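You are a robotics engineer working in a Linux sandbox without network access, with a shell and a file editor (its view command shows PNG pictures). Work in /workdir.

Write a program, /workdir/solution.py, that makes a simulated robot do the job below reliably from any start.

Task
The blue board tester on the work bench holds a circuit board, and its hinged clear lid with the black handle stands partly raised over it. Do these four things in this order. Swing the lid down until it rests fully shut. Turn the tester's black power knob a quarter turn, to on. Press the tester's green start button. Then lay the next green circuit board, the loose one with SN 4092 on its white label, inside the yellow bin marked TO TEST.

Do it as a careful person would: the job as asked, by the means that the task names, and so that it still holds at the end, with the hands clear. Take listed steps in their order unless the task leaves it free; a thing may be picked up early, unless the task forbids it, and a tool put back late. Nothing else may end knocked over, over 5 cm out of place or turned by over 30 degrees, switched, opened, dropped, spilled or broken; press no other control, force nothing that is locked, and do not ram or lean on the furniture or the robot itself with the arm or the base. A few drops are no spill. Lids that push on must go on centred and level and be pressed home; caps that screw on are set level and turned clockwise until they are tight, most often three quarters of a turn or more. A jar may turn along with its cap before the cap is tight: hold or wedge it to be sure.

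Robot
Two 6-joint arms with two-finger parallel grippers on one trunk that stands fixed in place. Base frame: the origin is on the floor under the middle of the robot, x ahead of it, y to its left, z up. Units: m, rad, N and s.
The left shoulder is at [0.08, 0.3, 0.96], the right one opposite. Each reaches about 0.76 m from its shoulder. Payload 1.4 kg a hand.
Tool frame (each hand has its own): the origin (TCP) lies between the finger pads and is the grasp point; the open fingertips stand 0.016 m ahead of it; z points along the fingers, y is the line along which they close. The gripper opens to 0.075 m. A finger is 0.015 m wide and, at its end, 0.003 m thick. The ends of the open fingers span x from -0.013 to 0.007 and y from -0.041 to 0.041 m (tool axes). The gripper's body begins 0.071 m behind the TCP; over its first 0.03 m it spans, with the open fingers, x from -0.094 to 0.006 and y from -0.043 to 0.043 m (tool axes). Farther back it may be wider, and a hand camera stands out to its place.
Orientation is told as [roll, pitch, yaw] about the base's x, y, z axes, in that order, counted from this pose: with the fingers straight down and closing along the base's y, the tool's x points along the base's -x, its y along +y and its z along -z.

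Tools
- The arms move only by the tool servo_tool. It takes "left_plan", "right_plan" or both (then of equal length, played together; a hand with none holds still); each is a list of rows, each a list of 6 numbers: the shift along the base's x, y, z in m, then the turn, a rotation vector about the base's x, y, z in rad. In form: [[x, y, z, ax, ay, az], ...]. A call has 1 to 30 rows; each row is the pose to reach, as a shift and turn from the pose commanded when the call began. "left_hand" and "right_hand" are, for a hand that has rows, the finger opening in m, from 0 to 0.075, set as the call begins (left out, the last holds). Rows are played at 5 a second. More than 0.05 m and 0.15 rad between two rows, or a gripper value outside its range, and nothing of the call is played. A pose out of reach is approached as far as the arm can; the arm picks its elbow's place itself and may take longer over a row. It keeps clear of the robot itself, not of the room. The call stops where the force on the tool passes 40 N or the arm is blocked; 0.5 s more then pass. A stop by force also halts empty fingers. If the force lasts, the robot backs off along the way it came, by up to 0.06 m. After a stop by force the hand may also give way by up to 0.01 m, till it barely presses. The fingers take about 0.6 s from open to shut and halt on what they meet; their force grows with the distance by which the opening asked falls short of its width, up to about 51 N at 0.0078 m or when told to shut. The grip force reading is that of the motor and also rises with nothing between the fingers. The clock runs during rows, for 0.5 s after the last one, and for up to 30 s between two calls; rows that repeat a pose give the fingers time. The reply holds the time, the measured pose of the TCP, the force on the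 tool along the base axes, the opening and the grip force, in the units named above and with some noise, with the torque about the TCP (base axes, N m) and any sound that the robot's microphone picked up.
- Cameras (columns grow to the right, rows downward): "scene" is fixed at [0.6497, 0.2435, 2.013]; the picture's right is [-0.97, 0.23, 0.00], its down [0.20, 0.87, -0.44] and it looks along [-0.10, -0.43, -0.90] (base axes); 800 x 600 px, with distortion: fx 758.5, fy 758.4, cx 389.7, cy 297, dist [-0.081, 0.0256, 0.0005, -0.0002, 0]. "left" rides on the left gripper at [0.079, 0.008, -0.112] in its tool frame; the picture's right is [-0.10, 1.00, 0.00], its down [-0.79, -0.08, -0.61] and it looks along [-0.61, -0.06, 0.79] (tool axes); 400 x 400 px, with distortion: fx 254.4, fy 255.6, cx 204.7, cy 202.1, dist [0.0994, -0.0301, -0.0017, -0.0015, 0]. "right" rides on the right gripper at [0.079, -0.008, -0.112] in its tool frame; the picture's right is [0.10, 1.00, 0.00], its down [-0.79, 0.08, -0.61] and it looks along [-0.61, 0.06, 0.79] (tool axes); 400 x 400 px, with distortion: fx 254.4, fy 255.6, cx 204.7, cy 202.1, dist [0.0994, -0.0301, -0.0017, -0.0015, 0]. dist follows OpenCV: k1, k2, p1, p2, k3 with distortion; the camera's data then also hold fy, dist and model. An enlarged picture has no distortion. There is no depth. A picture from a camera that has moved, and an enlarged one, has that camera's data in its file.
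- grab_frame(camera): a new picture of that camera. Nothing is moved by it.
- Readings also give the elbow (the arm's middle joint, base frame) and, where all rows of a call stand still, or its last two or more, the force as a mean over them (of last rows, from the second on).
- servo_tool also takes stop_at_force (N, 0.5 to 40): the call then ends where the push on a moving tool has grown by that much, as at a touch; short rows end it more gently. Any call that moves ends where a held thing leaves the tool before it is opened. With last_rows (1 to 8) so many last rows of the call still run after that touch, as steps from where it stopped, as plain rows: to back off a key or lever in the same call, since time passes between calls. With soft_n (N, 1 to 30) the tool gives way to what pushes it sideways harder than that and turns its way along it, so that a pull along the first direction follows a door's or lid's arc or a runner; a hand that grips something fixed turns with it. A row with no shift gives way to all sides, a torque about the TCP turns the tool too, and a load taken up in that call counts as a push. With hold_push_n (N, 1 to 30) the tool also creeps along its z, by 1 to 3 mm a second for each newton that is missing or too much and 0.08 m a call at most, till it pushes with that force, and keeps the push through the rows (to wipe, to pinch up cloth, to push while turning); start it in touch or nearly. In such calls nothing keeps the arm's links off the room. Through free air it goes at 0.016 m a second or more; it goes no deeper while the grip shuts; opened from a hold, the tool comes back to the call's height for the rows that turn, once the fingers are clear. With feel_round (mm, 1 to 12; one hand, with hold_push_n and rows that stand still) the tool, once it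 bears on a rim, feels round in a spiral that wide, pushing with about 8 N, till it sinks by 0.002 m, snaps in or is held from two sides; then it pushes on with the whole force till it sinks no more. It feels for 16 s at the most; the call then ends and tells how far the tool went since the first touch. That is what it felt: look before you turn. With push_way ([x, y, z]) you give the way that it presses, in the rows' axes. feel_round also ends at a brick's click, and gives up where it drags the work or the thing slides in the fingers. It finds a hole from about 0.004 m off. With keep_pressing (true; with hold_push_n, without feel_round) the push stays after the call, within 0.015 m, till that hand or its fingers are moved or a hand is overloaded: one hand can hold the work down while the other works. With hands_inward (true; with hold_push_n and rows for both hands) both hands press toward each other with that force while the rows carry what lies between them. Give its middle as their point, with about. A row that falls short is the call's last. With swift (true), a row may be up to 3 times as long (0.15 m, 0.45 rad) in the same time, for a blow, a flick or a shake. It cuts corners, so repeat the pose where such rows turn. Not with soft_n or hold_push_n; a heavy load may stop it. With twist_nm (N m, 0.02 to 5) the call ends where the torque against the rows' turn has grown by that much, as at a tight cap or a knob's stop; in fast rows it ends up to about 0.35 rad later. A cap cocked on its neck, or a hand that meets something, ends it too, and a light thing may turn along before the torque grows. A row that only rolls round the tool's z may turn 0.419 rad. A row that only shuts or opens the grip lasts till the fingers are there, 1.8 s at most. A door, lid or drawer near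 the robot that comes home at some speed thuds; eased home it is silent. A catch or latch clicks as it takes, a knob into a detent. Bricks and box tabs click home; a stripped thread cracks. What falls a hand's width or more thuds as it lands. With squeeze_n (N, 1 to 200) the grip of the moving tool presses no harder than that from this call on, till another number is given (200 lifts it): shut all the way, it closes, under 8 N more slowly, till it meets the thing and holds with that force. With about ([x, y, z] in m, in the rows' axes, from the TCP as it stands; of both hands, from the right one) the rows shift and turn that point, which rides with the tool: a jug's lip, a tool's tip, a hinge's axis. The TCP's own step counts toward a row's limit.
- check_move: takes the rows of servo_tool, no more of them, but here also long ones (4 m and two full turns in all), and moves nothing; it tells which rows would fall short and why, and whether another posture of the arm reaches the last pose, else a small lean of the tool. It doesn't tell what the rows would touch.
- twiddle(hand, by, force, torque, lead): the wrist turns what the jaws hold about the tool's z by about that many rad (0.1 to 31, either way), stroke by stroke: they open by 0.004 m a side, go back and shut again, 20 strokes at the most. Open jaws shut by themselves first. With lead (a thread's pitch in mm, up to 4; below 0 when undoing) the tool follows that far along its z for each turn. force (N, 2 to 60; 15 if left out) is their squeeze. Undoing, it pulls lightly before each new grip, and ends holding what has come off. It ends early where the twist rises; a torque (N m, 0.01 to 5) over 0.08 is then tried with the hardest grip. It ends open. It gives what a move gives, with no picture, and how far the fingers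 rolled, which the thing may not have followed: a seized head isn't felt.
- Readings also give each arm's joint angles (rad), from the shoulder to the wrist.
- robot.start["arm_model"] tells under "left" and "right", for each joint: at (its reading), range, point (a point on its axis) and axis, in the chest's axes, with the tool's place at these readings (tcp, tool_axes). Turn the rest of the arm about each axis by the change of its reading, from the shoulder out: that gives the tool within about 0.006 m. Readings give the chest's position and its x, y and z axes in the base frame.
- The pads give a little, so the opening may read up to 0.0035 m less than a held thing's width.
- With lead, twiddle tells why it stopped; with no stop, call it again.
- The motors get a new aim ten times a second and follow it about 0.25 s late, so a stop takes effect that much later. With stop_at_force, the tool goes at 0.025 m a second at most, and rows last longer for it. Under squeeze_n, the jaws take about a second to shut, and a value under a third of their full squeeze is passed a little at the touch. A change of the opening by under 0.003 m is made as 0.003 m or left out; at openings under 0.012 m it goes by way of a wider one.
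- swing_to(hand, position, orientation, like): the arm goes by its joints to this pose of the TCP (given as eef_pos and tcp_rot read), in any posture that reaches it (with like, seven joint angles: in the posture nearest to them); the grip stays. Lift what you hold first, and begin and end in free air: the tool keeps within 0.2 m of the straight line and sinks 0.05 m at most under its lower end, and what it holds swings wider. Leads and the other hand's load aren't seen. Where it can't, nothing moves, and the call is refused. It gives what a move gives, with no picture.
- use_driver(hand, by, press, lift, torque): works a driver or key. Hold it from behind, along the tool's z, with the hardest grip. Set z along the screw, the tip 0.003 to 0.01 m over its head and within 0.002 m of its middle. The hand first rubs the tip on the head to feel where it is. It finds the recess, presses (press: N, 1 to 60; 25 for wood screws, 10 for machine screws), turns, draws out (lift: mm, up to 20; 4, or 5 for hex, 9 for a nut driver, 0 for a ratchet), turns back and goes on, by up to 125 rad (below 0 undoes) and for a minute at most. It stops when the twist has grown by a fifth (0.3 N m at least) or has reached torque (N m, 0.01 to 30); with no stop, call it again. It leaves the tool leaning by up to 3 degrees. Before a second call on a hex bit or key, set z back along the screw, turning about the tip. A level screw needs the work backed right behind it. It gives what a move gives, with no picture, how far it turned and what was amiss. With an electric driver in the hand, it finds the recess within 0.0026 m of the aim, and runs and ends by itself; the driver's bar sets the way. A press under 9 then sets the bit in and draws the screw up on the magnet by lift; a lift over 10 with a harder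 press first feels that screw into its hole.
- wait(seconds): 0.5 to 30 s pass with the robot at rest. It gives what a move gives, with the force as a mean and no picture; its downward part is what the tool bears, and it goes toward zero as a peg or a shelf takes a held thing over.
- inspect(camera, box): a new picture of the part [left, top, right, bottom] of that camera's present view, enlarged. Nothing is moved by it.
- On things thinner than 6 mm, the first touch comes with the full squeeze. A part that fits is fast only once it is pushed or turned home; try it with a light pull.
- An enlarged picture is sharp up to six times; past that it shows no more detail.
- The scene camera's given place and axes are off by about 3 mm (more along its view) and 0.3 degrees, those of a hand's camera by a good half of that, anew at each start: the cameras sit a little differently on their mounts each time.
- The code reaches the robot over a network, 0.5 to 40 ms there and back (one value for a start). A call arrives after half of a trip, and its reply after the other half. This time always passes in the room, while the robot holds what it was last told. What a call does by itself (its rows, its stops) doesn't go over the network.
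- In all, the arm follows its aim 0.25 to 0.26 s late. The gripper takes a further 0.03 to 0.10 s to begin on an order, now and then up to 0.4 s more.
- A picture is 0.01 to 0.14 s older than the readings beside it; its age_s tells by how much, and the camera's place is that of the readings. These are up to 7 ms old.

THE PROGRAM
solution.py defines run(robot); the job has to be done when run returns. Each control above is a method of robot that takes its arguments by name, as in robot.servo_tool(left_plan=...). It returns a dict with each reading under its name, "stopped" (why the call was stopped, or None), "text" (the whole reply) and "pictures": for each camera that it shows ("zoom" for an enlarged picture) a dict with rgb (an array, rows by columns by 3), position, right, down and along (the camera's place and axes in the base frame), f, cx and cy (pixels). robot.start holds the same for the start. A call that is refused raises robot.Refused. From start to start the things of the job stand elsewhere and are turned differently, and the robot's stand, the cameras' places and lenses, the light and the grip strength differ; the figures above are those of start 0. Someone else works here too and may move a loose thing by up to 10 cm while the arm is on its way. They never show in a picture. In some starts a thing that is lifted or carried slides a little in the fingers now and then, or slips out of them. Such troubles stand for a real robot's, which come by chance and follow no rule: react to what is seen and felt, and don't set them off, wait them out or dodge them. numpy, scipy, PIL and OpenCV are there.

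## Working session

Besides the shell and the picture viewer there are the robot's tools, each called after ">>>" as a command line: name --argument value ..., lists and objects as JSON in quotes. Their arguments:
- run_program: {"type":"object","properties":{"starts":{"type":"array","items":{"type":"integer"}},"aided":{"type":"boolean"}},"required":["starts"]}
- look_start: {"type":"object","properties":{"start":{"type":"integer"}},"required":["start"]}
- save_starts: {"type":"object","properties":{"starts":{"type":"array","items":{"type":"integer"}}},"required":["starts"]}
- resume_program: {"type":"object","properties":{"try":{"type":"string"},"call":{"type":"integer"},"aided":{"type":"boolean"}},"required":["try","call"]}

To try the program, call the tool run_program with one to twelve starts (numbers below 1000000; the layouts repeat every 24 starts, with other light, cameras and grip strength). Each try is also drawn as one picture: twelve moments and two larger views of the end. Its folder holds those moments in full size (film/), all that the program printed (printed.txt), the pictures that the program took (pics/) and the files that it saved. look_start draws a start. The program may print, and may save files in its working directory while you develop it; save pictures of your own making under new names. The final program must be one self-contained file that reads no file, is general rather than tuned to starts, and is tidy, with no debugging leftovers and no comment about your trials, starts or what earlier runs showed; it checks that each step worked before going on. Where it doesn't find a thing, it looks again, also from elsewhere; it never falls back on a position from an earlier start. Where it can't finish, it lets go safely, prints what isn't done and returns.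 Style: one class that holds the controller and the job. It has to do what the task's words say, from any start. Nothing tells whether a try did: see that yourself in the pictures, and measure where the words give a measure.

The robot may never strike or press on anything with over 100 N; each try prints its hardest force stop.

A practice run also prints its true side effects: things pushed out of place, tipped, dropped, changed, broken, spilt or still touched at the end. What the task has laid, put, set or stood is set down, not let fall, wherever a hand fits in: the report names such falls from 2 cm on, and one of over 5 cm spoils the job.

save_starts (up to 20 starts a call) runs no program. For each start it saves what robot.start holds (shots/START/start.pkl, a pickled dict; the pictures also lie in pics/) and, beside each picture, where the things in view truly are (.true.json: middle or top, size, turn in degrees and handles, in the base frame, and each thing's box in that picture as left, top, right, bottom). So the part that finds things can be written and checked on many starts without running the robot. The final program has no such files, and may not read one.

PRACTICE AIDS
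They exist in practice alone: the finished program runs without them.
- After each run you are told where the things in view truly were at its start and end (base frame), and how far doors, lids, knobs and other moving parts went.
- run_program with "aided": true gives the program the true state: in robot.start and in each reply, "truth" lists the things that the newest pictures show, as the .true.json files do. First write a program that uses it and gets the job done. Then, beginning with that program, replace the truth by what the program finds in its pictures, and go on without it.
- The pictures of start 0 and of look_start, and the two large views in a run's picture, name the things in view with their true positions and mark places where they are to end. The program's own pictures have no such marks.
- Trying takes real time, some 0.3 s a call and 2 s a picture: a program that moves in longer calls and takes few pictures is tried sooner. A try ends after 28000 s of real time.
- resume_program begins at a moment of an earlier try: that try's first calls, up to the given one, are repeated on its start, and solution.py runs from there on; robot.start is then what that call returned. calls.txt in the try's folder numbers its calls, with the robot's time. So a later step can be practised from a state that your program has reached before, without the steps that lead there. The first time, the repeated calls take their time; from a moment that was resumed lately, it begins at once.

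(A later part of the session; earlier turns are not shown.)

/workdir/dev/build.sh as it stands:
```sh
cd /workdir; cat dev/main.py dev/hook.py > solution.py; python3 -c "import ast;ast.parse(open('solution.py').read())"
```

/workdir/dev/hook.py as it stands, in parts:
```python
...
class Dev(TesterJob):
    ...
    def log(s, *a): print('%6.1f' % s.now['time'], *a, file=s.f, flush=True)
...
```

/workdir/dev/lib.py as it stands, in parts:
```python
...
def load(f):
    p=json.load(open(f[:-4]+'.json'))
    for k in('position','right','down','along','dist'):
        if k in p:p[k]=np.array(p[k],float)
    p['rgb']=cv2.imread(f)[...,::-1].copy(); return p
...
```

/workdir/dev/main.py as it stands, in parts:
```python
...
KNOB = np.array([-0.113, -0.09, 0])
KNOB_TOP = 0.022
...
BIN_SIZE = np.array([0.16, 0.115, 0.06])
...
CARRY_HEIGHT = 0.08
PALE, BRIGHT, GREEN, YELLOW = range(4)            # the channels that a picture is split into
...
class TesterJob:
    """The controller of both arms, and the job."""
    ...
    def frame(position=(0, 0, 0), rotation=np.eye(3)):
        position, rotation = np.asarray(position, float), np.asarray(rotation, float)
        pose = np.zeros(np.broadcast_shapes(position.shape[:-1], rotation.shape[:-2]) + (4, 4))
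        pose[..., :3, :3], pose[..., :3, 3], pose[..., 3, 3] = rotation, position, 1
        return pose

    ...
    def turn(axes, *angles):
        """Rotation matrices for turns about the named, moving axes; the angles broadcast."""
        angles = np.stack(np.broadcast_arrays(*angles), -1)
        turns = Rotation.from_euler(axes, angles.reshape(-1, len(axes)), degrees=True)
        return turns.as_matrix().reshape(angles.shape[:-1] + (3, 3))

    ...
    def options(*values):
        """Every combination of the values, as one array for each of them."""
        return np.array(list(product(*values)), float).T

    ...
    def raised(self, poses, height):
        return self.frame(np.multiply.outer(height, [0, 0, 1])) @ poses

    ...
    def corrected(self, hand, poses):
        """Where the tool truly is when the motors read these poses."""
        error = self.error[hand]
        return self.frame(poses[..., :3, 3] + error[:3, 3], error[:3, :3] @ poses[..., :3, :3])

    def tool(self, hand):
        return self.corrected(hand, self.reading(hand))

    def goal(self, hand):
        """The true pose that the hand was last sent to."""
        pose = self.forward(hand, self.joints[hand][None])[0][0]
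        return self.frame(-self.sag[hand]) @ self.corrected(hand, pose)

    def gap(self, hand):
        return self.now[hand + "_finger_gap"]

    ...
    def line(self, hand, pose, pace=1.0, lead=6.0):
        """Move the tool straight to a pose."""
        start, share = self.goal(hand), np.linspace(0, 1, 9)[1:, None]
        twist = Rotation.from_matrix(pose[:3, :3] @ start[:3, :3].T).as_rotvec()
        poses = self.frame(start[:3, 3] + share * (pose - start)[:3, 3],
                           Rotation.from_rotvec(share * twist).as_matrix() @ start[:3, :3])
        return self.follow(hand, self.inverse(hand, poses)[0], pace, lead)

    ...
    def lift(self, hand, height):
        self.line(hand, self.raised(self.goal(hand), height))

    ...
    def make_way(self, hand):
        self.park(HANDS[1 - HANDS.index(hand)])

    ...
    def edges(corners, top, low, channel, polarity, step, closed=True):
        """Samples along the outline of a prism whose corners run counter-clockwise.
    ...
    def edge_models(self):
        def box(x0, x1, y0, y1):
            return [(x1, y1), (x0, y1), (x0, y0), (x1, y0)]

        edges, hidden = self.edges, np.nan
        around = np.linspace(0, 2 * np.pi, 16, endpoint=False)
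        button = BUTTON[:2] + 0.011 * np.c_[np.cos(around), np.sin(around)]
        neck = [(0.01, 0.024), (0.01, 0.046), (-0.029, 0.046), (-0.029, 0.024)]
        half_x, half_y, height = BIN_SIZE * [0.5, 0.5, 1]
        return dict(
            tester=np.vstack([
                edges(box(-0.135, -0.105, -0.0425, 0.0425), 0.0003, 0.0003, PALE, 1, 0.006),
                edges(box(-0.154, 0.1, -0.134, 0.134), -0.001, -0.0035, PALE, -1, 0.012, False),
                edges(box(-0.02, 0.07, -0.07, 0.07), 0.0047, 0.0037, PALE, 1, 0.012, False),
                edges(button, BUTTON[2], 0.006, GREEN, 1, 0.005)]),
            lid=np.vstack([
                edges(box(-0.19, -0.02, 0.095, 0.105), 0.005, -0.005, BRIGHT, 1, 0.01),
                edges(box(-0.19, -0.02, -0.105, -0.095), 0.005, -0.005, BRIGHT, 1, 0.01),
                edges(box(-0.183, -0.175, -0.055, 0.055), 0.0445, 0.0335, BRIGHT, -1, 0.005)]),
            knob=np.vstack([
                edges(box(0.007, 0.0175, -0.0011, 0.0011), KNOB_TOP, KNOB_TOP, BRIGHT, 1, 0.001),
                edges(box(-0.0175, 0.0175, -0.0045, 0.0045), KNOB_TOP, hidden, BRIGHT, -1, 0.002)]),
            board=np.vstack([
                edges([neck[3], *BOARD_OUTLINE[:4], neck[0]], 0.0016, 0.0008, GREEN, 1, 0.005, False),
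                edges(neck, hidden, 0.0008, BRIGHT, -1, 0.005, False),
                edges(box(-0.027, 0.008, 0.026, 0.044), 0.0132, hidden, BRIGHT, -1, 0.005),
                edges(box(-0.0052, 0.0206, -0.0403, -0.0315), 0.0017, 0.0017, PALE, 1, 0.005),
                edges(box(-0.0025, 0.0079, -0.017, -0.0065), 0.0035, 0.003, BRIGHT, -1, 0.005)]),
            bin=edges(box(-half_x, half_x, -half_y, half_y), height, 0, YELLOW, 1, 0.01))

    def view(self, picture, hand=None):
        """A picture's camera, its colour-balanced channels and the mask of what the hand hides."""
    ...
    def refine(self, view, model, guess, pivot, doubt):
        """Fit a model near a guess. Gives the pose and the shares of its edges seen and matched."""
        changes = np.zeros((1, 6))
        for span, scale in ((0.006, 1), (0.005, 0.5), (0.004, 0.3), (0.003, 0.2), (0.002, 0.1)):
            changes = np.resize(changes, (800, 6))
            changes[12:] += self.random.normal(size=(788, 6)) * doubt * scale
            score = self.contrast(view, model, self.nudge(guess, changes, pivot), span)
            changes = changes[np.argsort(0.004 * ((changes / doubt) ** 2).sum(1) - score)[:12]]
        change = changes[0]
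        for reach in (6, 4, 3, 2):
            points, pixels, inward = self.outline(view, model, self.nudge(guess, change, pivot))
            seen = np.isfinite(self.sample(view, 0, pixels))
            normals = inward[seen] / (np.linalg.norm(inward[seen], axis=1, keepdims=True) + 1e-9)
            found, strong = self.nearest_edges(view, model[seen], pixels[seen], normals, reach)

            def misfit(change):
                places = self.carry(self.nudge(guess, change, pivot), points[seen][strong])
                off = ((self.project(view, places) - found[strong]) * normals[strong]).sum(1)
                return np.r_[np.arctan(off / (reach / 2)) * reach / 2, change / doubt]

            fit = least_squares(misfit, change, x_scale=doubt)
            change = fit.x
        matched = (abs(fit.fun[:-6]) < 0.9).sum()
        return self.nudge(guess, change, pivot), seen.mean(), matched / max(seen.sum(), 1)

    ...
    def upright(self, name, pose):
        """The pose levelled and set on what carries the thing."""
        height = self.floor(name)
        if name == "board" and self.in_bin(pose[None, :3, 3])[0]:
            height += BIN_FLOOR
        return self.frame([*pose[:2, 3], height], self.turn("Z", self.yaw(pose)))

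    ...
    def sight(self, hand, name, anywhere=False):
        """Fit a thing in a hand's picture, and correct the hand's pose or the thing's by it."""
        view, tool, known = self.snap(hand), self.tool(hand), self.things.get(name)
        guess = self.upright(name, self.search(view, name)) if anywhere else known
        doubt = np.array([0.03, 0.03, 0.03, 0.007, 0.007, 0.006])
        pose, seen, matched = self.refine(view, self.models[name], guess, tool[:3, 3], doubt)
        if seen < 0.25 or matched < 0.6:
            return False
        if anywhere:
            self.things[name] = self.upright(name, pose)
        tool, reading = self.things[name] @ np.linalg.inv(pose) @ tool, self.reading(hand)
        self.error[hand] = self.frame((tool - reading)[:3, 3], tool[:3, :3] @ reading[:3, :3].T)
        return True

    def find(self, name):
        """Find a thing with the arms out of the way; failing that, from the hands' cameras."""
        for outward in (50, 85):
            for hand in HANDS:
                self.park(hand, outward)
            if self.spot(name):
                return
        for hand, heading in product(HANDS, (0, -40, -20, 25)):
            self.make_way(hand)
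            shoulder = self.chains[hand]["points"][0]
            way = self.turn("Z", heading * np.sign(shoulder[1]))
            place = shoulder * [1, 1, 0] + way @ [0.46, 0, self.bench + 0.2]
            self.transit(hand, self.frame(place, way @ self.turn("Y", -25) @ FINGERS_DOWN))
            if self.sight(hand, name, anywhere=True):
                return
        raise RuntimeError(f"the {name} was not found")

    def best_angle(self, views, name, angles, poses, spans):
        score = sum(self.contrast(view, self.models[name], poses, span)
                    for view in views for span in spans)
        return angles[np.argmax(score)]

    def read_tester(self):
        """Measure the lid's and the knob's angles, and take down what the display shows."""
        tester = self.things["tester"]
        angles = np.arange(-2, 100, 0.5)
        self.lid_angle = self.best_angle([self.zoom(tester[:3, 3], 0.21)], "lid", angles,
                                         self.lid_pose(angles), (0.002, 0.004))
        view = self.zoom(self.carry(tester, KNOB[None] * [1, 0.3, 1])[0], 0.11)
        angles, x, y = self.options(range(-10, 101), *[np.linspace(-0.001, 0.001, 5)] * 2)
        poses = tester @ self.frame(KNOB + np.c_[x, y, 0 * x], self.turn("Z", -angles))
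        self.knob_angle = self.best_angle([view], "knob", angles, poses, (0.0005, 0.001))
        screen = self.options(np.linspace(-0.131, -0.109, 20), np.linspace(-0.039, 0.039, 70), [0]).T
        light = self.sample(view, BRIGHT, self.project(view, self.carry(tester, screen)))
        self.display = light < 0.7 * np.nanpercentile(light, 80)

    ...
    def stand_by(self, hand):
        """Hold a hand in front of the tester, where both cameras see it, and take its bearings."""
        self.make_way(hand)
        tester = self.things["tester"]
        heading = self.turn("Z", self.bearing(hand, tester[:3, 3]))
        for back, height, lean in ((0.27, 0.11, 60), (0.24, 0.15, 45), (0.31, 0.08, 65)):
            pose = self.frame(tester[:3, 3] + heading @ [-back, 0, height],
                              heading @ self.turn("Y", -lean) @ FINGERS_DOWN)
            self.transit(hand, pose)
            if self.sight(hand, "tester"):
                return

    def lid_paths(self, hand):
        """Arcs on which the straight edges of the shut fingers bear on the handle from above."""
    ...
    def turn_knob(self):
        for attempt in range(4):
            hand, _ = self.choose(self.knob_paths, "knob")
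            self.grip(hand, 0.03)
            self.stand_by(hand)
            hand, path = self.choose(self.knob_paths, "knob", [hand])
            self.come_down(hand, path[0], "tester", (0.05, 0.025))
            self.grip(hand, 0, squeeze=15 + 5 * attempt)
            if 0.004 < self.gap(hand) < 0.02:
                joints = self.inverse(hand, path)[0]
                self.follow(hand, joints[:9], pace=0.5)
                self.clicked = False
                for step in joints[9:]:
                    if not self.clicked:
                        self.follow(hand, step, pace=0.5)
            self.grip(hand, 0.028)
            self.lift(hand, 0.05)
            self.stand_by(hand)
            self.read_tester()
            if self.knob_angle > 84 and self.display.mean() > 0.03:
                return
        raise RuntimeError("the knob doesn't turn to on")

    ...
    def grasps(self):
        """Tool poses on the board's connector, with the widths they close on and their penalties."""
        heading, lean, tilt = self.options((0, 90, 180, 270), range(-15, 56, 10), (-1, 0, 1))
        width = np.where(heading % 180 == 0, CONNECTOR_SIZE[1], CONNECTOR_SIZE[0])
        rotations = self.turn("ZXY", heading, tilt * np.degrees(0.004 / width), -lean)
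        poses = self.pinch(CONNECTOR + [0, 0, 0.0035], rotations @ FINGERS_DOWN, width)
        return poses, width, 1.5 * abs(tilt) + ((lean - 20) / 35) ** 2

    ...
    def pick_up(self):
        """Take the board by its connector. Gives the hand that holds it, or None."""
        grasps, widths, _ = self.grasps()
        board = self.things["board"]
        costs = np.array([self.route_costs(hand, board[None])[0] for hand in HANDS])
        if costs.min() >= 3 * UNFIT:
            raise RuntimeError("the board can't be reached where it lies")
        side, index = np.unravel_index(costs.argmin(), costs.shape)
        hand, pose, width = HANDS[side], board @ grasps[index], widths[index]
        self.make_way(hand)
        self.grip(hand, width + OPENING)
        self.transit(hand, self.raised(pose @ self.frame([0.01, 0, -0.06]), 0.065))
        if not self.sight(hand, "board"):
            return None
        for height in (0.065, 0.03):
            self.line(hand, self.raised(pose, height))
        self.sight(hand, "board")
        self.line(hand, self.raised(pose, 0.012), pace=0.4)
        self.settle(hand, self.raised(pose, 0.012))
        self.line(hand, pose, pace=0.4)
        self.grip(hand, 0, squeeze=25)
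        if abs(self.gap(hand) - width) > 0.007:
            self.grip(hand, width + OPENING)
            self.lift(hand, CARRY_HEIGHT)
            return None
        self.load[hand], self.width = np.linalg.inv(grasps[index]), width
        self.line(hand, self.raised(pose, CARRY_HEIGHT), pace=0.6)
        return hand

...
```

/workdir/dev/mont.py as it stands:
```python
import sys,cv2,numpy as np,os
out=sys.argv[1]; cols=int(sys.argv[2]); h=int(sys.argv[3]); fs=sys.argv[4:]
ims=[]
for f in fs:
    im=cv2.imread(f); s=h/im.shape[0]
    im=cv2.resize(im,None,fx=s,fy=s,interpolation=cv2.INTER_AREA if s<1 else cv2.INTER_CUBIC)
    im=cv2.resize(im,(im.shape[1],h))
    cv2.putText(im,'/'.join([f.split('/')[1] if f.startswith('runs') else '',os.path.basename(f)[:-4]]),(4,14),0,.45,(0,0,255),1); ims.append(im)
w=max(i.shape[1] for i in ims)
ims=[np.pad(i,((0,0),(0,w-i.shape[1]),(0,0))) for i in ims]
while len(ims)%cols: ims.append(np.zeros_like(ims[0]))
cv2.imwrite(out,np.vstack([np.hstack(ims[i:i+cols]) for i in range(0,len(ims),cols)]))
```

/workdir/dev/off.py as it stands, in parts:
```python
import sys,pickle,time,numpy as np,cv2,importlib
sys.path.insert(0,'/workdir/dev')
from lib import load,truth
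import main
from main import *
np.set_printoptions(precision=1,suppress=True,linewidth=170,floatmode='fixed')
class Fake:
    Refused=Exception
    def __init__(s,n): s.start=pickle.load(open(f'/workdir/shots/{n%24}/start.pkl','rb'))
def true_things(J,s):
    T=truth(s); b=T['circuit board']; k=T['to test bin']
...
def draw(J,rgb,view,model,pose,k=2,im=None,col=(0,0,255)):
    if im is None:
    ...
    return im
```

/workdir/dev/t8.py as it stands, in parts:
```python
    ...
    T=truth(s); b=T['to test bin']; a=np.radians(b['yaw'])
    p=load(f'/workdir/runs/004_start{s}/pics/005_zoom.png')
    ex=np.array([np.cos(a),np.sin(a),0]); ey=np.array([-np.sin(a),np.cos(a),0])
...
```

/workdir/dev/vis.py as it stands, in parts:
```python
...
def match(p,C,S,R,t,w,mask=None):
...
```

View /workdir/runs/009_start0/film.png

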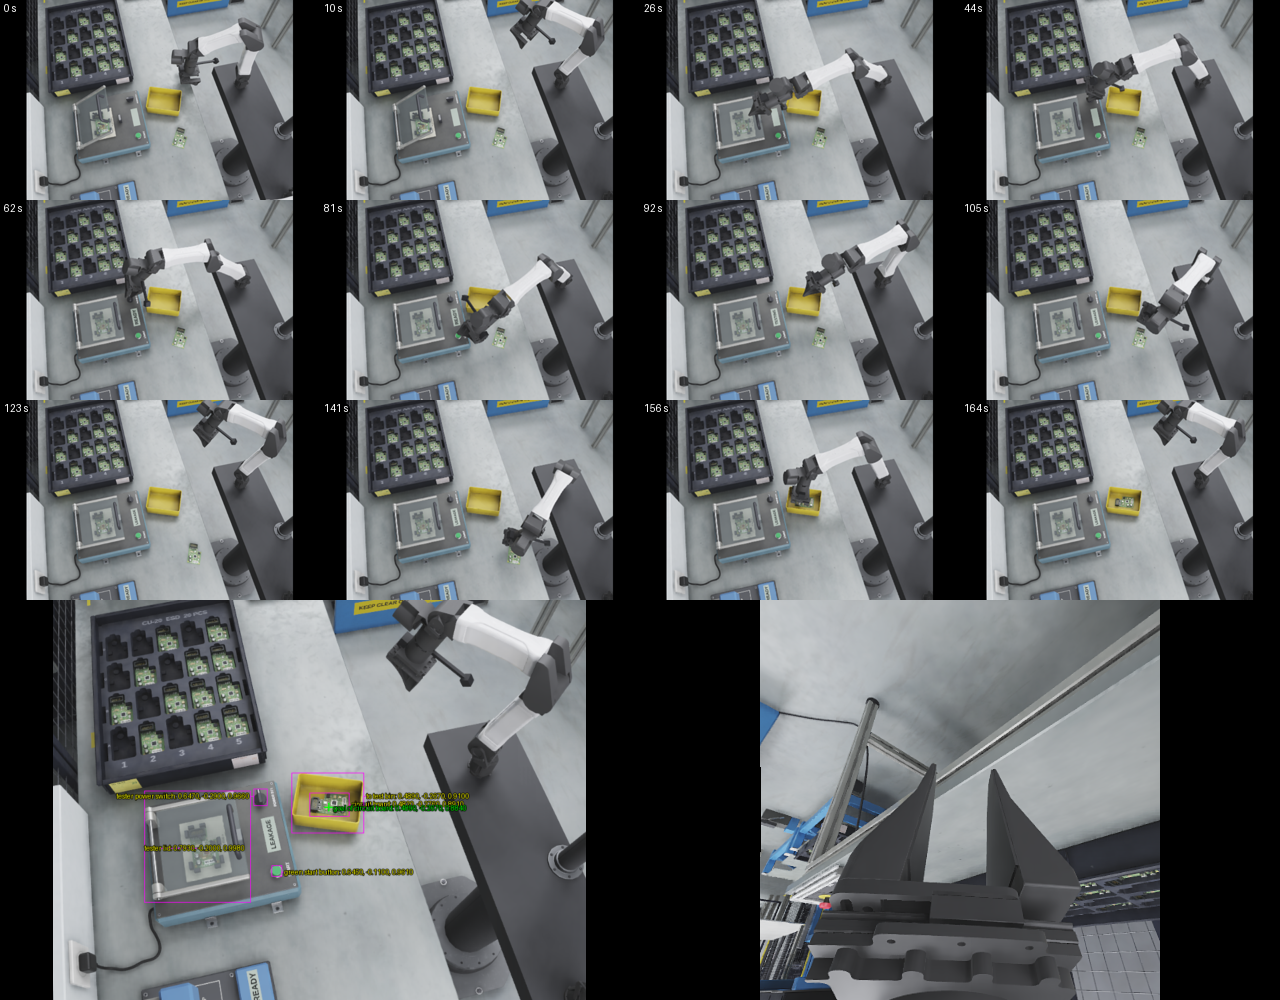

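```bash
cd /workdir; python3 dev/mont.py dev/m.png 4 480 runs/009_start0/fit_{02,05,10,14,20,22,28,30}_*.jpg
```

```text
(no output)
```

View /workdir/dev/m.png

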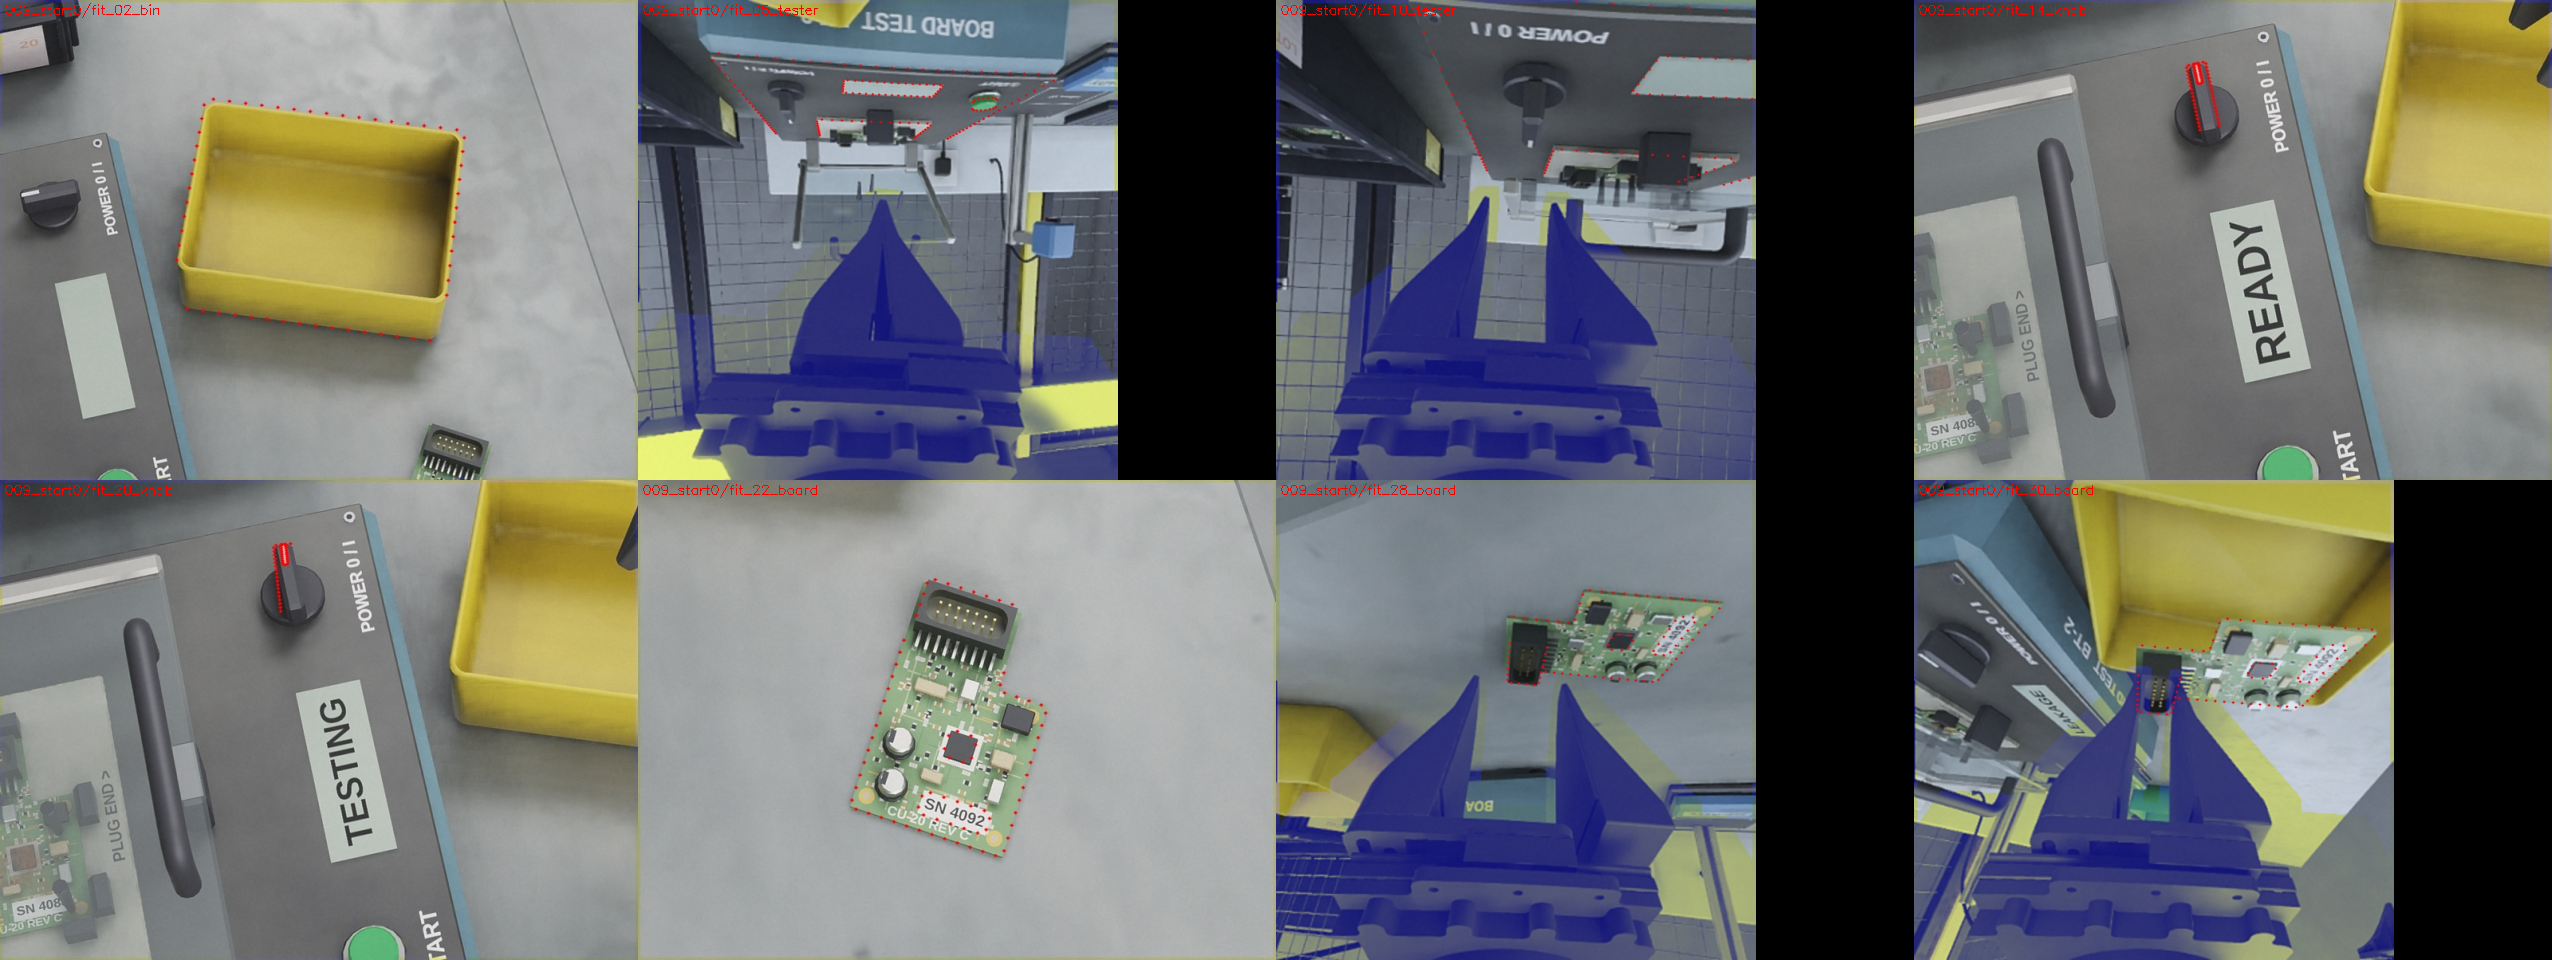

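```bash
cd /workdir/dev && python3 - <<'EOF'
s=open('main.py').read()
def rep(a,b):
    global s
    assert s.count(a)==1,(s.count(a),a); s=s.replace(a,b)
rep('''            knob=np.vstack([
                edges(box(0.007, 0.0175, -0.0011, 0.0011), KNOB_TOP, KNOB_TOP, BRIGHT, 1, 0.001),
                edges(box(-0.0175, 0.0175, -0.0045, 0.0045), KNOB_TOP, hidden, BRIGHT, -1, 0.002)]),
''','''            pointer=edges(box(0.007, 0.0175, -0.0011, 0.0011), KNOB_TOP, KNOB_TOP, BRIGHT, 1, 0.0005),
''')
rep('''        angles, x, y = self.options(range(-10, 101), *[np.linspace(-0.001, 0.001, 5)] * 2)
        poses = tester @ self.frame(KNOB + np.c_[x, y, 0 * x], self.turn("Z", -angles))
        self.knob_angle = self.best_angle([view], "knob", angles, poses, (0.0005, 0.001))
''','''        angles = np.arange(-10.0, 101)
        poses = tester @ self.frame(KNOB, self.turn("Z", -angles))
        self.knob_angle = self.best_angle([view], "pointer", angles, poses, (0.0003, 0.0006, 0.001))
''')
rep('''        matched = (abs(fit.fun[:-6]) < 0.9).sum()
''','''        tolerance = max(0.8, 0.0006 * np.median(np.linalg.norm(inward[seen], axis=1)))
        matched = (abs(fit.fun[:-6]) < np.arctan(tolerance)).sum() if seen.any() else 0
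''')
rep('''        if seen < 0.25 or matched < 0.6:
            return False
        if anywhere:''','''        if seen < 0.25 or matched < 0.6:
            return None if seen < 0.25 else False
        if anywhere:''')
rep('''doubt = np.array([0.03, 0.03, 0.03, 0.007, 0.007, 0.006])''','''doubt = np.array([0.04, 0.04, 0.04, 0.007, 0.007, 0.006])''')
rep('''        if not self.sight(hand, "board"):
            return None
        for height in (0.065, 0.03):
            self.line(hand, self.raised(pose, height))
        self.sight(hand, "board")
''','''        error = self.error[hand]
        if not (self.sight(hand, "board") or self.sight(hand, "board", anywhere=True)):
            return None
        if abs(self.things["board"] @ grasps[index] - pose)[:3, 3].max() > 0.025:
            return None
        pose = self.things["board"] @ grasps[index]
        for height in (0.065, 0.03):
            self.line(hand, self.raised(pose, height))
        if self.sight(hand, "board") is False:
            self.error[hand] = error
            self.lift(hand, CARRY_HEIGHT)
            return None
''')
rep('''        self.make_way(hand)
        tester = self.things["tester"]
''','''        if self.parked[hand] == "tester":
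            return
        self.make_way(hand)
        tester = self.things["tester"]
''')
rep('''            if self.sight(hand, "tester"):
                return
''','''            if self.sight(hand, "tester"):
                break
        self.parked[hand] = "tester"
''')
rep("self.knob_angle > 84","self.knob_angle > 82")
rep("height, 0, YELLOW, 1, 0.01))","height, 0.004, YELLOW, 1, 0.01))")
rep("half_x, half_y, height = BIN_SIZE * [0.5, 0.5, 1]","half_x, half_y, height = BIN_SIZE * [0.5, 0.5, 1] - [0.0005, 0.0005, 0.001]")
open('main.py','w').write(s)
EOF
cat > v3.py <<'EOF'
from off import *
import glob
pics=[(s,load(f'/workdir/runs/004_start{s}/pics/005_zoom.png')) for s in (2,4,7,14,16,20)]
for ins,top,low in ((0,.06,0),(.0005,.059,.004),(.001,.059,.004),(.001,.059,.002),(.0015,.06,.002),(.001,.06,.006)):
    out=[]
    for s,p in pics:
        J=TesterJob(Fake(s)); TT=true_things(J,s); v=J.view(p); x,y=.08-ins,.0575-ins
        M=J.edges([(x,y),(-x,y),(-x,-y),(x,-y)],top,low,YELLOW,1,.01); g=TT['bin']
        g,_,_=J.refine(v,M,g,g[:3,3],np.array([.003,.003,.03,.006,.006,.002])); g=J.upright('bin',g)
        q,seen,m=J.refine(v,M,g,g[:3,3],np.array([.003,.003,.03,.004,.004,.002])); out.append('%.2f/%.1f'%(m,(q[2,3]-.88)*1e3))
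    print(ins,top,low,*out)
EOF
python3 v3.py; bash build.sh
cat > summ.py <<'EOF'
import sys,re,glob
for d in sys.argv[1:]:
    L=open(d+'/log.txt').read().split('\n'); out=[]
    for l in L:
        l=re.sub(' +',' ',l).strip()
        m=re.match(r'(\S+) FIT (\d+) (\w+) (\w+) seen (\S+) m (\S+) d (\[.*?\])',l)
        if m:
            dd=max(abs(float(x)) for x in m[7].strip('[]').split())
            out.append(f"{m[3][:2]}{m[4][0].lower() if m[4]!='None' else ''}{m[2]}:{m[5][1:] if m[5][0]=='0' else ''}/{m[6][1:] if m[6][0]=='0' else 1}"+(f'({dd:.0f})' if dd>5 else '')); continue
        m=re.match(r'\S+ ANGLE \d+ (\w+) (\S+)',l)
        if m: out.append(f'{m[1][0].upper()}{m[2]}'); continue
        if 'BINMOVED True' in l: out.append('BINMOVED')
        m=re.match(r'(\S+) (\w) (\S+) n .* gap (\S+) (.*?) ?(\(.*)?$',l)
        if m:
            if m[5].strip(): out.append(f'<{m[2]} {m[3].split("/")[-1] if m[3].split("/")[-1]!="run" else m[3].split("/")[0]} {m[5].strip()}>')
            if m[3].startswith('grip/') and m[3][5:] in('pick_up','let_go','turn_knob'): out.append(f'[{m[2]} g{m[4]}]')
    print(d,' '.join(out))
EOF
```

```text
0 0.06 0 0.93/3.7 0.95/-1.7 0.62/-0.4 0.75/-2.9 0.89/-0.6 0.71/-2.9
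0.0005 0.059 0.004 0.54/4.8 0.98/9.2 0.78/-1.3 1.00/6.7 0.85/7.1 0.94/3.6
0.001 0.059 0.004 0.81/0.2 0.54/1.2 0.78/2.4 0.89/10.2 0.46/1.8 0.72/6.8
0.001 0.059 0.002 0.81/-0.9 0.50/3.1 0.78/1.9 0.87/8.1 0.48/2.4 0.69/4.9
0.0015 0.06 0.002 0.65/2.5 0.63/0.5 0.94/2.3 0.48/2.6 0.48/1.1 0.76/1.5
0.001 0.06 0.006 0.81/-0.1 0.59/1.1 0.78/2.3 0.50/2.6 0.46/1.8 0.78/7.4
```

>>> run_program --starts '[1,3,11,15,17,22]' --aided true

```text
start 1: the program ran to its end; ended at 126 s after 100 calls; force stops 0; side effects: none; picture: runs/010_start1/film.png
truly, at the start (base frame, m): tester lid middle [0.812, 0.15, 1.056], turned to 35.0 degrees (shut 0.0, open 100.0); tester power switch middle [0.647, 0.06, 0.966], turned to 0.0 degrees (shut 0.0, open 90.0); green start button middle [0.645, 0.24, 0.961], slid to -0.0 (shut 0.0, open 0.004); circuit board middle [0.473, 0.091, 0.887], turned 18.0 degrees; test bin top [0.446, -0.207, 0.884], turned -22.0 degrees; to test bin middle [0.446, -0.207, 0.91], turned -22.0 degrees; circuit board middle [0.668, -0.422, 0.918], turned -180.0 degrees; circuit board middle [0.668, -0.31, 0.918], turned 180.0 degrees; circuit board middle [0.668, -0.534, 0.918], turned -180.0 degrees; circuit board middle [0.668, -0.198, 0.918], turned 179.0 degrees
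truly, at the end (base frame, m): tester lid middle [0.793, 0.15, 0.998], turned to -0.0 degrees (shut 0.0, open 100.0); tester power switch middle [0.647, 0.06, 0.966], turned to 89.8 degrees (shut 0.0, open 90.0); green start button middle [0.645, 0.24, 0.961], slid to -0.0 (shut 0.0, open 0.004); circuit board middle [0.466, -0.202, 0.891], turned 66.0 degrees; test bin top [0.446, -0.207, 0.884], turned -22.0 degrees; white near button middle [0.394, -0.73, 0.904], slid to -0.0 (shut 0.0, open 0.004); to test bin middle [0.446, -0.207, 0.91], turned -22.0 degrees; drive switch middle [0.495, -0.735, 0.909], turned to 0.0 degrees (shut 0.0, open 90.0)
truly, parts that move: tester lid turns from 0 (shut) to 100 (open) degrees: 35 at the start, -0 to 35 on the way, -0 at the end; tester power switch turns from 0 (shut) to 90 (open) degrees: 0 at the start, 0 to 89.8 on the way, 89.8 at the end; green start button slides from 0 (shut) to 4 (open) mm: -0 at the start, -0 to 1.3 on the way, -0 at the end; white near button slides from 0 (shut) to 4 (open) mm: -0 at the start, -0 to -0 on the way, -0 at the end; drive switch turns from 0 (shut) to 90 (open) degrees: 0 at the start, 0 to 0 on the way, 0 at the end
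sim 126 s real 209 s

start 3: the program ran to its end; ended at 152 s after 117 calls; force stops 0; side effects: none; picture: runs/010_start3/film.png
truly, at the start (base frame, m): tester lid middle [0.812, -0.25, 1.056], turned to 35.0 degrees (shut 0.0, open 100.0); tester power switch middle [0.647, -0.34, 0.966], turned to 0.0 degrees (shut 0.0, open 90.0); green start button middle [0.645, -0.16, 0.961], slid to -0.0 (shut 0.0, open 0.004); circuit board middle [0.385, 0.092, 0.887], turned -41.0 degrees; test bin top [0.472, -0.235, 0.884], turned -168.0 degrees; to test bin middle [0.472, -0.235, 0.91], turned -168.0 degrees; passed bin middle [0.68, 0.25, 0.91], turned -180.0 degrees; rework bin middle [0.68, 0.385, 0.91], turned -180.0 degrees; circuit board middle [0.668, -0.598, 0.918], turned 179.0 degrees
truly, at the end (base frame, m): tester lid middle [0.793, -0.25, 0.998], turned to 0.0 degrees (shut 0.0, open 100.0); tester power switch middle [0.647, -0.34, 0.966], turned to 89.9 degrees (shut 0.0, open 90.0); green start button middle [0.645, -0.16, 0.961], slid to -0.0 (shut 0.0, open 0.004); circuit board middle [0.473, -0.23, 0.891], turned -80.0 degrees; test bin top [0.472, -0.235, 0.884], turned -168.0 degrees; to test bin middle [0.472, -0.235, 0.91], turned -168.0 degrees
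truly, parts that move: tester lid turns from 0 (shut) to 100 (open) degrees: 35 at the start, -0 to 35 on the way, 0 at the end; tester power switch turns from 0 (shut) to 90 (open) degrees: 0 at the start, 0 to 89.9 on the way, 89.9 at the end; green start button slides from 0 (shut) to 4 (open) mm: -0 at the start, -0 to 3.3 on the way, -0 at the end; yellow read button slides from 0 (shut) to 4 (open) mm: -0 at the start, -0 to -0 on the way, -0 at the end
sim 151 s real 253 s

start 11: the program ran to its end; ended at 88 s after 69 calls; force stops 2, the hardest at 40 N; side effects: tester start is still touched; picture: runs/010_start11/film.png
truly, at the start (base frame, m): tester lid middle [0.812, -0.1, 1.056], turned to 35.0 degrees (shut 0.0, open 100.0); tester power switch middle [0.647, -0.19, 0.966], turned to 0.0 degrees (shut 0.0, open 90.0); green start button middle [0.645, -0.01, 0.961], slid to -0.0 (shut 0.0, open 0.004); circuit board middle [0.517, 0.13, 0.887], turned -165.0 degrees; test bin top [0.472, -0.115, 0.884], turned -115.0 degrees; to test bin middle [0.472, -0.115, 0.91], turned -115.0 degrees; passed bin middle [0.68, 0.4, 0.91], turned -180.0 degrees; circuit board middle [0.668, -0.448, 0.918], turned 179.0 degrees; yellow read button middle [0.745, 0.272, 0.914], slid to -0.0 (shut 0.0, open 0.004)
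truly, at the end (base frame, m): tester lid middle [0.793, -0.1, 0.998], turned to 0.0 degrees (shut 0.0, open 100.0); tester power switch middle [0.647, -0.19, 0.966], turned to 90.0 degrees (shut 0.0, open 90.0); green start button middle [0.645, -0.01, 0.961], slid to -0.0 (shut 0.0, open 0.004); circuit board middle [0.517, 0.13, 0.887], turned -165.0 degrees; test bin top [0.472, -0.115, 0.884], turned -115.0 degrees; circuit board middle [0.79, -0.1, 0.968], turned 180.0 degrees; to test bin middle [0.472, -0.115, 0.91], turned -115.0 degrees; yellow read button middle [0.745, 0.272, 0.914], slid to -0.0 (shut 0.0, open 0.004); board tester cord middle [0.98, 0.072, 0.895]; passed bin middle [0.68, 0.4, 0.91], turned -180.0 degrees; board tester plug middle [1.063, 0.1, 0.98], turned -90.0 degrees
truly, parts that move: tester lid turns from 0 (shut) to 100 (open) degrees: 35 at the start, -0 to 35 on the way, 0 at the end; tester power switch turns from 0 (shut) to 90 (open) degrees: 0 at the start, 0 to 90 on the way, 90 at the end; green start button slides from 0 (shut) to 4 (open) mm: -0 at the start, -0 to -0 on the way, -0 at the end; yellow read button slides from 0 (shut) to 4 (open) mm: -0 at the start, -0 to -0 on the way, -0 at the end
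Stopped: the arm was blocked on its way. Not done: pressing start, laying the board in the bin.
sim 88 s real 139 s

start 15: the program ran to its end; ended at 71 s after 57 calls; force stops 0; side effects: none; picture: runs/010_start15/film.png
truly, at the start (base frame, m): tester lid middle [0.812, -0.25, 1.056], turned to 35.0 degrees (shut 0.0, open 100.0); tester power switch middle [0.647, -0.34, 0.966], turned to 0.0 degrees (shut 0.0, open 90.0); green start button middle [0.645, -0.16, 0.961], slid to -0.0 (shut 0.0, open 0.004); circuit board middle [0.443, 0.059, 0.887], turned -39.0 degrees; test bin top [0.529, -0.344, 0.884], turned 98.0 degrees; to test bin middle [0.529, -0.344, 0.91], turned 98.0 degrees; passed bin middle [0.68, 0.25, 0.91], turned -180.0 degrees; rework bin middle [0.68, 0.385, 0.91], turned -180.0 degrees
truly, at the end (base frame, m): tester lid middle [0.793, -0.25, 0.998], turned to 0.0 degrees (shut 0.0, open 100.0); tester power switch middle [0.647, -0.34, 0.966], turned to 0.0 degrees (shut 0.0, open 90.0); green start button middle [0.645, -0.16, 0.961], slid to -0.0 (shut 0.0, open 0.004); circuit board middle [0.443, 0.059, 0.887], turned -39.0 degrees; test bin top [0.529, -0.344, 0.884], turned 98.0 degrees; to test bin middle [0.529, -0.344, 0.91], turned 98.0 degrees; circuit board middle [0.79, -0.25, 0.968], turned -180.0 degrees; circuit board middle [0.668, -0.598, 0.918], turned 179.0 degrees; circuit board middle [0.741, -0.598, 0.918], turned -179.0 degrees
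truly, parts that move: tester lid turns from 0 (shut) to 100 (open) degrees: 35 at the start, -0 to 35 on the way, 0 at the end; tester power switch turns from 0 (shut) to 90 (open) degrees: 0 at the start, 0 to 0 on the way, 0 at the end; green start button slides from 0 (shut) to 4 (open) mm: -0 at the start, -0 to -0 on the way, -0 at the end; yellow read button slides from 0 (shut) to 4 (open) mm: -0 at the start, -0 to -0 on the way, -0 at the end
Stopped: the lid doesn't stay shut. Not done: shutting the lid, turning the power knob, pressing start, laying the board in the bin.
sim 71 s real 120 s

start 17: the program ran to its end; ended at 123 s after 109 calls; force stops 0; side effects: none; picture: runs/010_start17/film.png
truly, at the start (base frame, m): tester lid middle [0.812, -0.25, 1.056], turned to 35.0 degrees (shut 0.0, open 100.0); tester power switch middle [0.647, -0.34, 0.966], turned to 0.0 degrees (shut 0.0, open 90.0); green start button middle [0.645, -0.16, 0.961], slid to -0.0 (shut 0.0, open 0.004); circuit board middle [0.519, 0.053, 0.887], turned -138.0 degrees; test bin top [0.536, -0.167, 0.884], turned 94.0 degrees; to test bin middle [0.536, -0.167, 0.91], turned 94.0 degrees; passed bin middle [0.68, 0.25, 0.91], turned -180.0 degrees; rework bin middle [0.68, 0.385, 0.91], turned -180.0 degrees
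truly, at the end (base frame, m): tester lid middle [0.793, -0.25, 0.998], turned to 0.0 degrees (shut 0.0, open 100.0); tester power switch middle [0.647, -0.34, 0.966], turned to 0.6 degrees (shut 0.0, open 90.0); green start button middle [0.645, -0.16, 0.961], slid to -0.0 (shut 0.0, open 0.004); circuit board middle [0.519, 0.053, 0.887], turned -138.0 degrees; test bin top [0.536, -0.167, 0.884], turned 94.0 degrees; to test bin middle [0.536, -0.167, 0.91], turned 94.0 degrees; circuit board middle [0.79, -0.25, 0.968], turned 180.0 degrees; circuit board middle [0.668, -0.598, 0.918], turned 179.0 degrees; circuit board middle [0.741, -0.598, 0.918], turned -179.0 degrees
truly, parts that move: tester lid turns from 0 (shut) to 100 (open) degrees: 35 at the start, -0 to 35 on the way, 0 at the end; tester power switch turns from 0 (shut) to 90 (open) degrees: 0 at the start, 0 to 0.7 on the way, 0.6 at the end; green start button slides from 0 (shut) to 4 (open) mm: -0 at the start, -0 to -0 on the way, -0 at the end; yellow read button slides from 0 (shut) to 4 (open) mm: -0 at the start, -0 to -0 on the way, -0 at the end
Stopped: the knob doesn't turn to on. Not done: turning the power knob, pressing start, laying the board in the bin.
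sim 122 s real 175 s

start 22: the program ran to its end; ended at 134 s after 106 calls; force stops 0; side effects: none; picture: runs/010_start22/film.png
truly, at the start (base frame, m): tester lid middle [0.812, -0.25, 1.056], turned to 35.0 degrees (shut 0.0, open 100.0); tester power switch middle [0.647, -0.34, 0.966], turned to 0.0 degrees (shut 0.0, open 90.0); green start button middle [0.645, -0.16, 0.961], slid to -0.0 (shut 0.0, open 0.004); circuit board middle [0.51, 0.019, 0.887], turned 136.0 degrees; test bin top [0.507, -0.23, 0.884], turned -6.0 degrees; to test bin middle [0.507, -0.23, 0.91], turned -6.0 degrees; passed bin middle [0.68, 0.25, 0.91], turned -180.0 degrees; rework bin middle [0.68, 0.385, 0.91], turned -180.0 degrees
truly, at the end (base frame, m): tester lid middle [0.793, -0.25, 0.998], turned to -0.0 degrees (shut 0.0, open 100.0); tester power switch middle [0.647, -0.34, 0.966], turned to 89.4 degrees (shut 0.0, open 90.0); green start button middle [0.645, -0.16, 0.961], slid to -0.0 (shut 0.0, open 0.004); circuit board middle [0.511, -0.228, 0.891], turned 73.0 degrees; test bin top [0.507, -0.23, 0.884], turned -6.0 degrees; to test bin middle [0.507, -0.23, 0.91], turned -6.0 degrees
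truly, parts that move: tester lid turns from 0 (shut) to 100 (open) degrees: 35 at the start, -0 to 35 on the way, -0 at the end; tester power switch turns from 0 (shut) to 90 (open) degrees: 0 at the start, 0 to 89.4 on the way, 89.4 at the end; green start button slides from 0 (shut) to 4 (open) mm: -0 at the start, -0 to 3 on the way, -0 at the end; yellow read button slides from 0 (shut) to 4 (open) mm: -0 at the start, -0 to -0 on the way, -0 at the end
sim 133 s real 202 s
```

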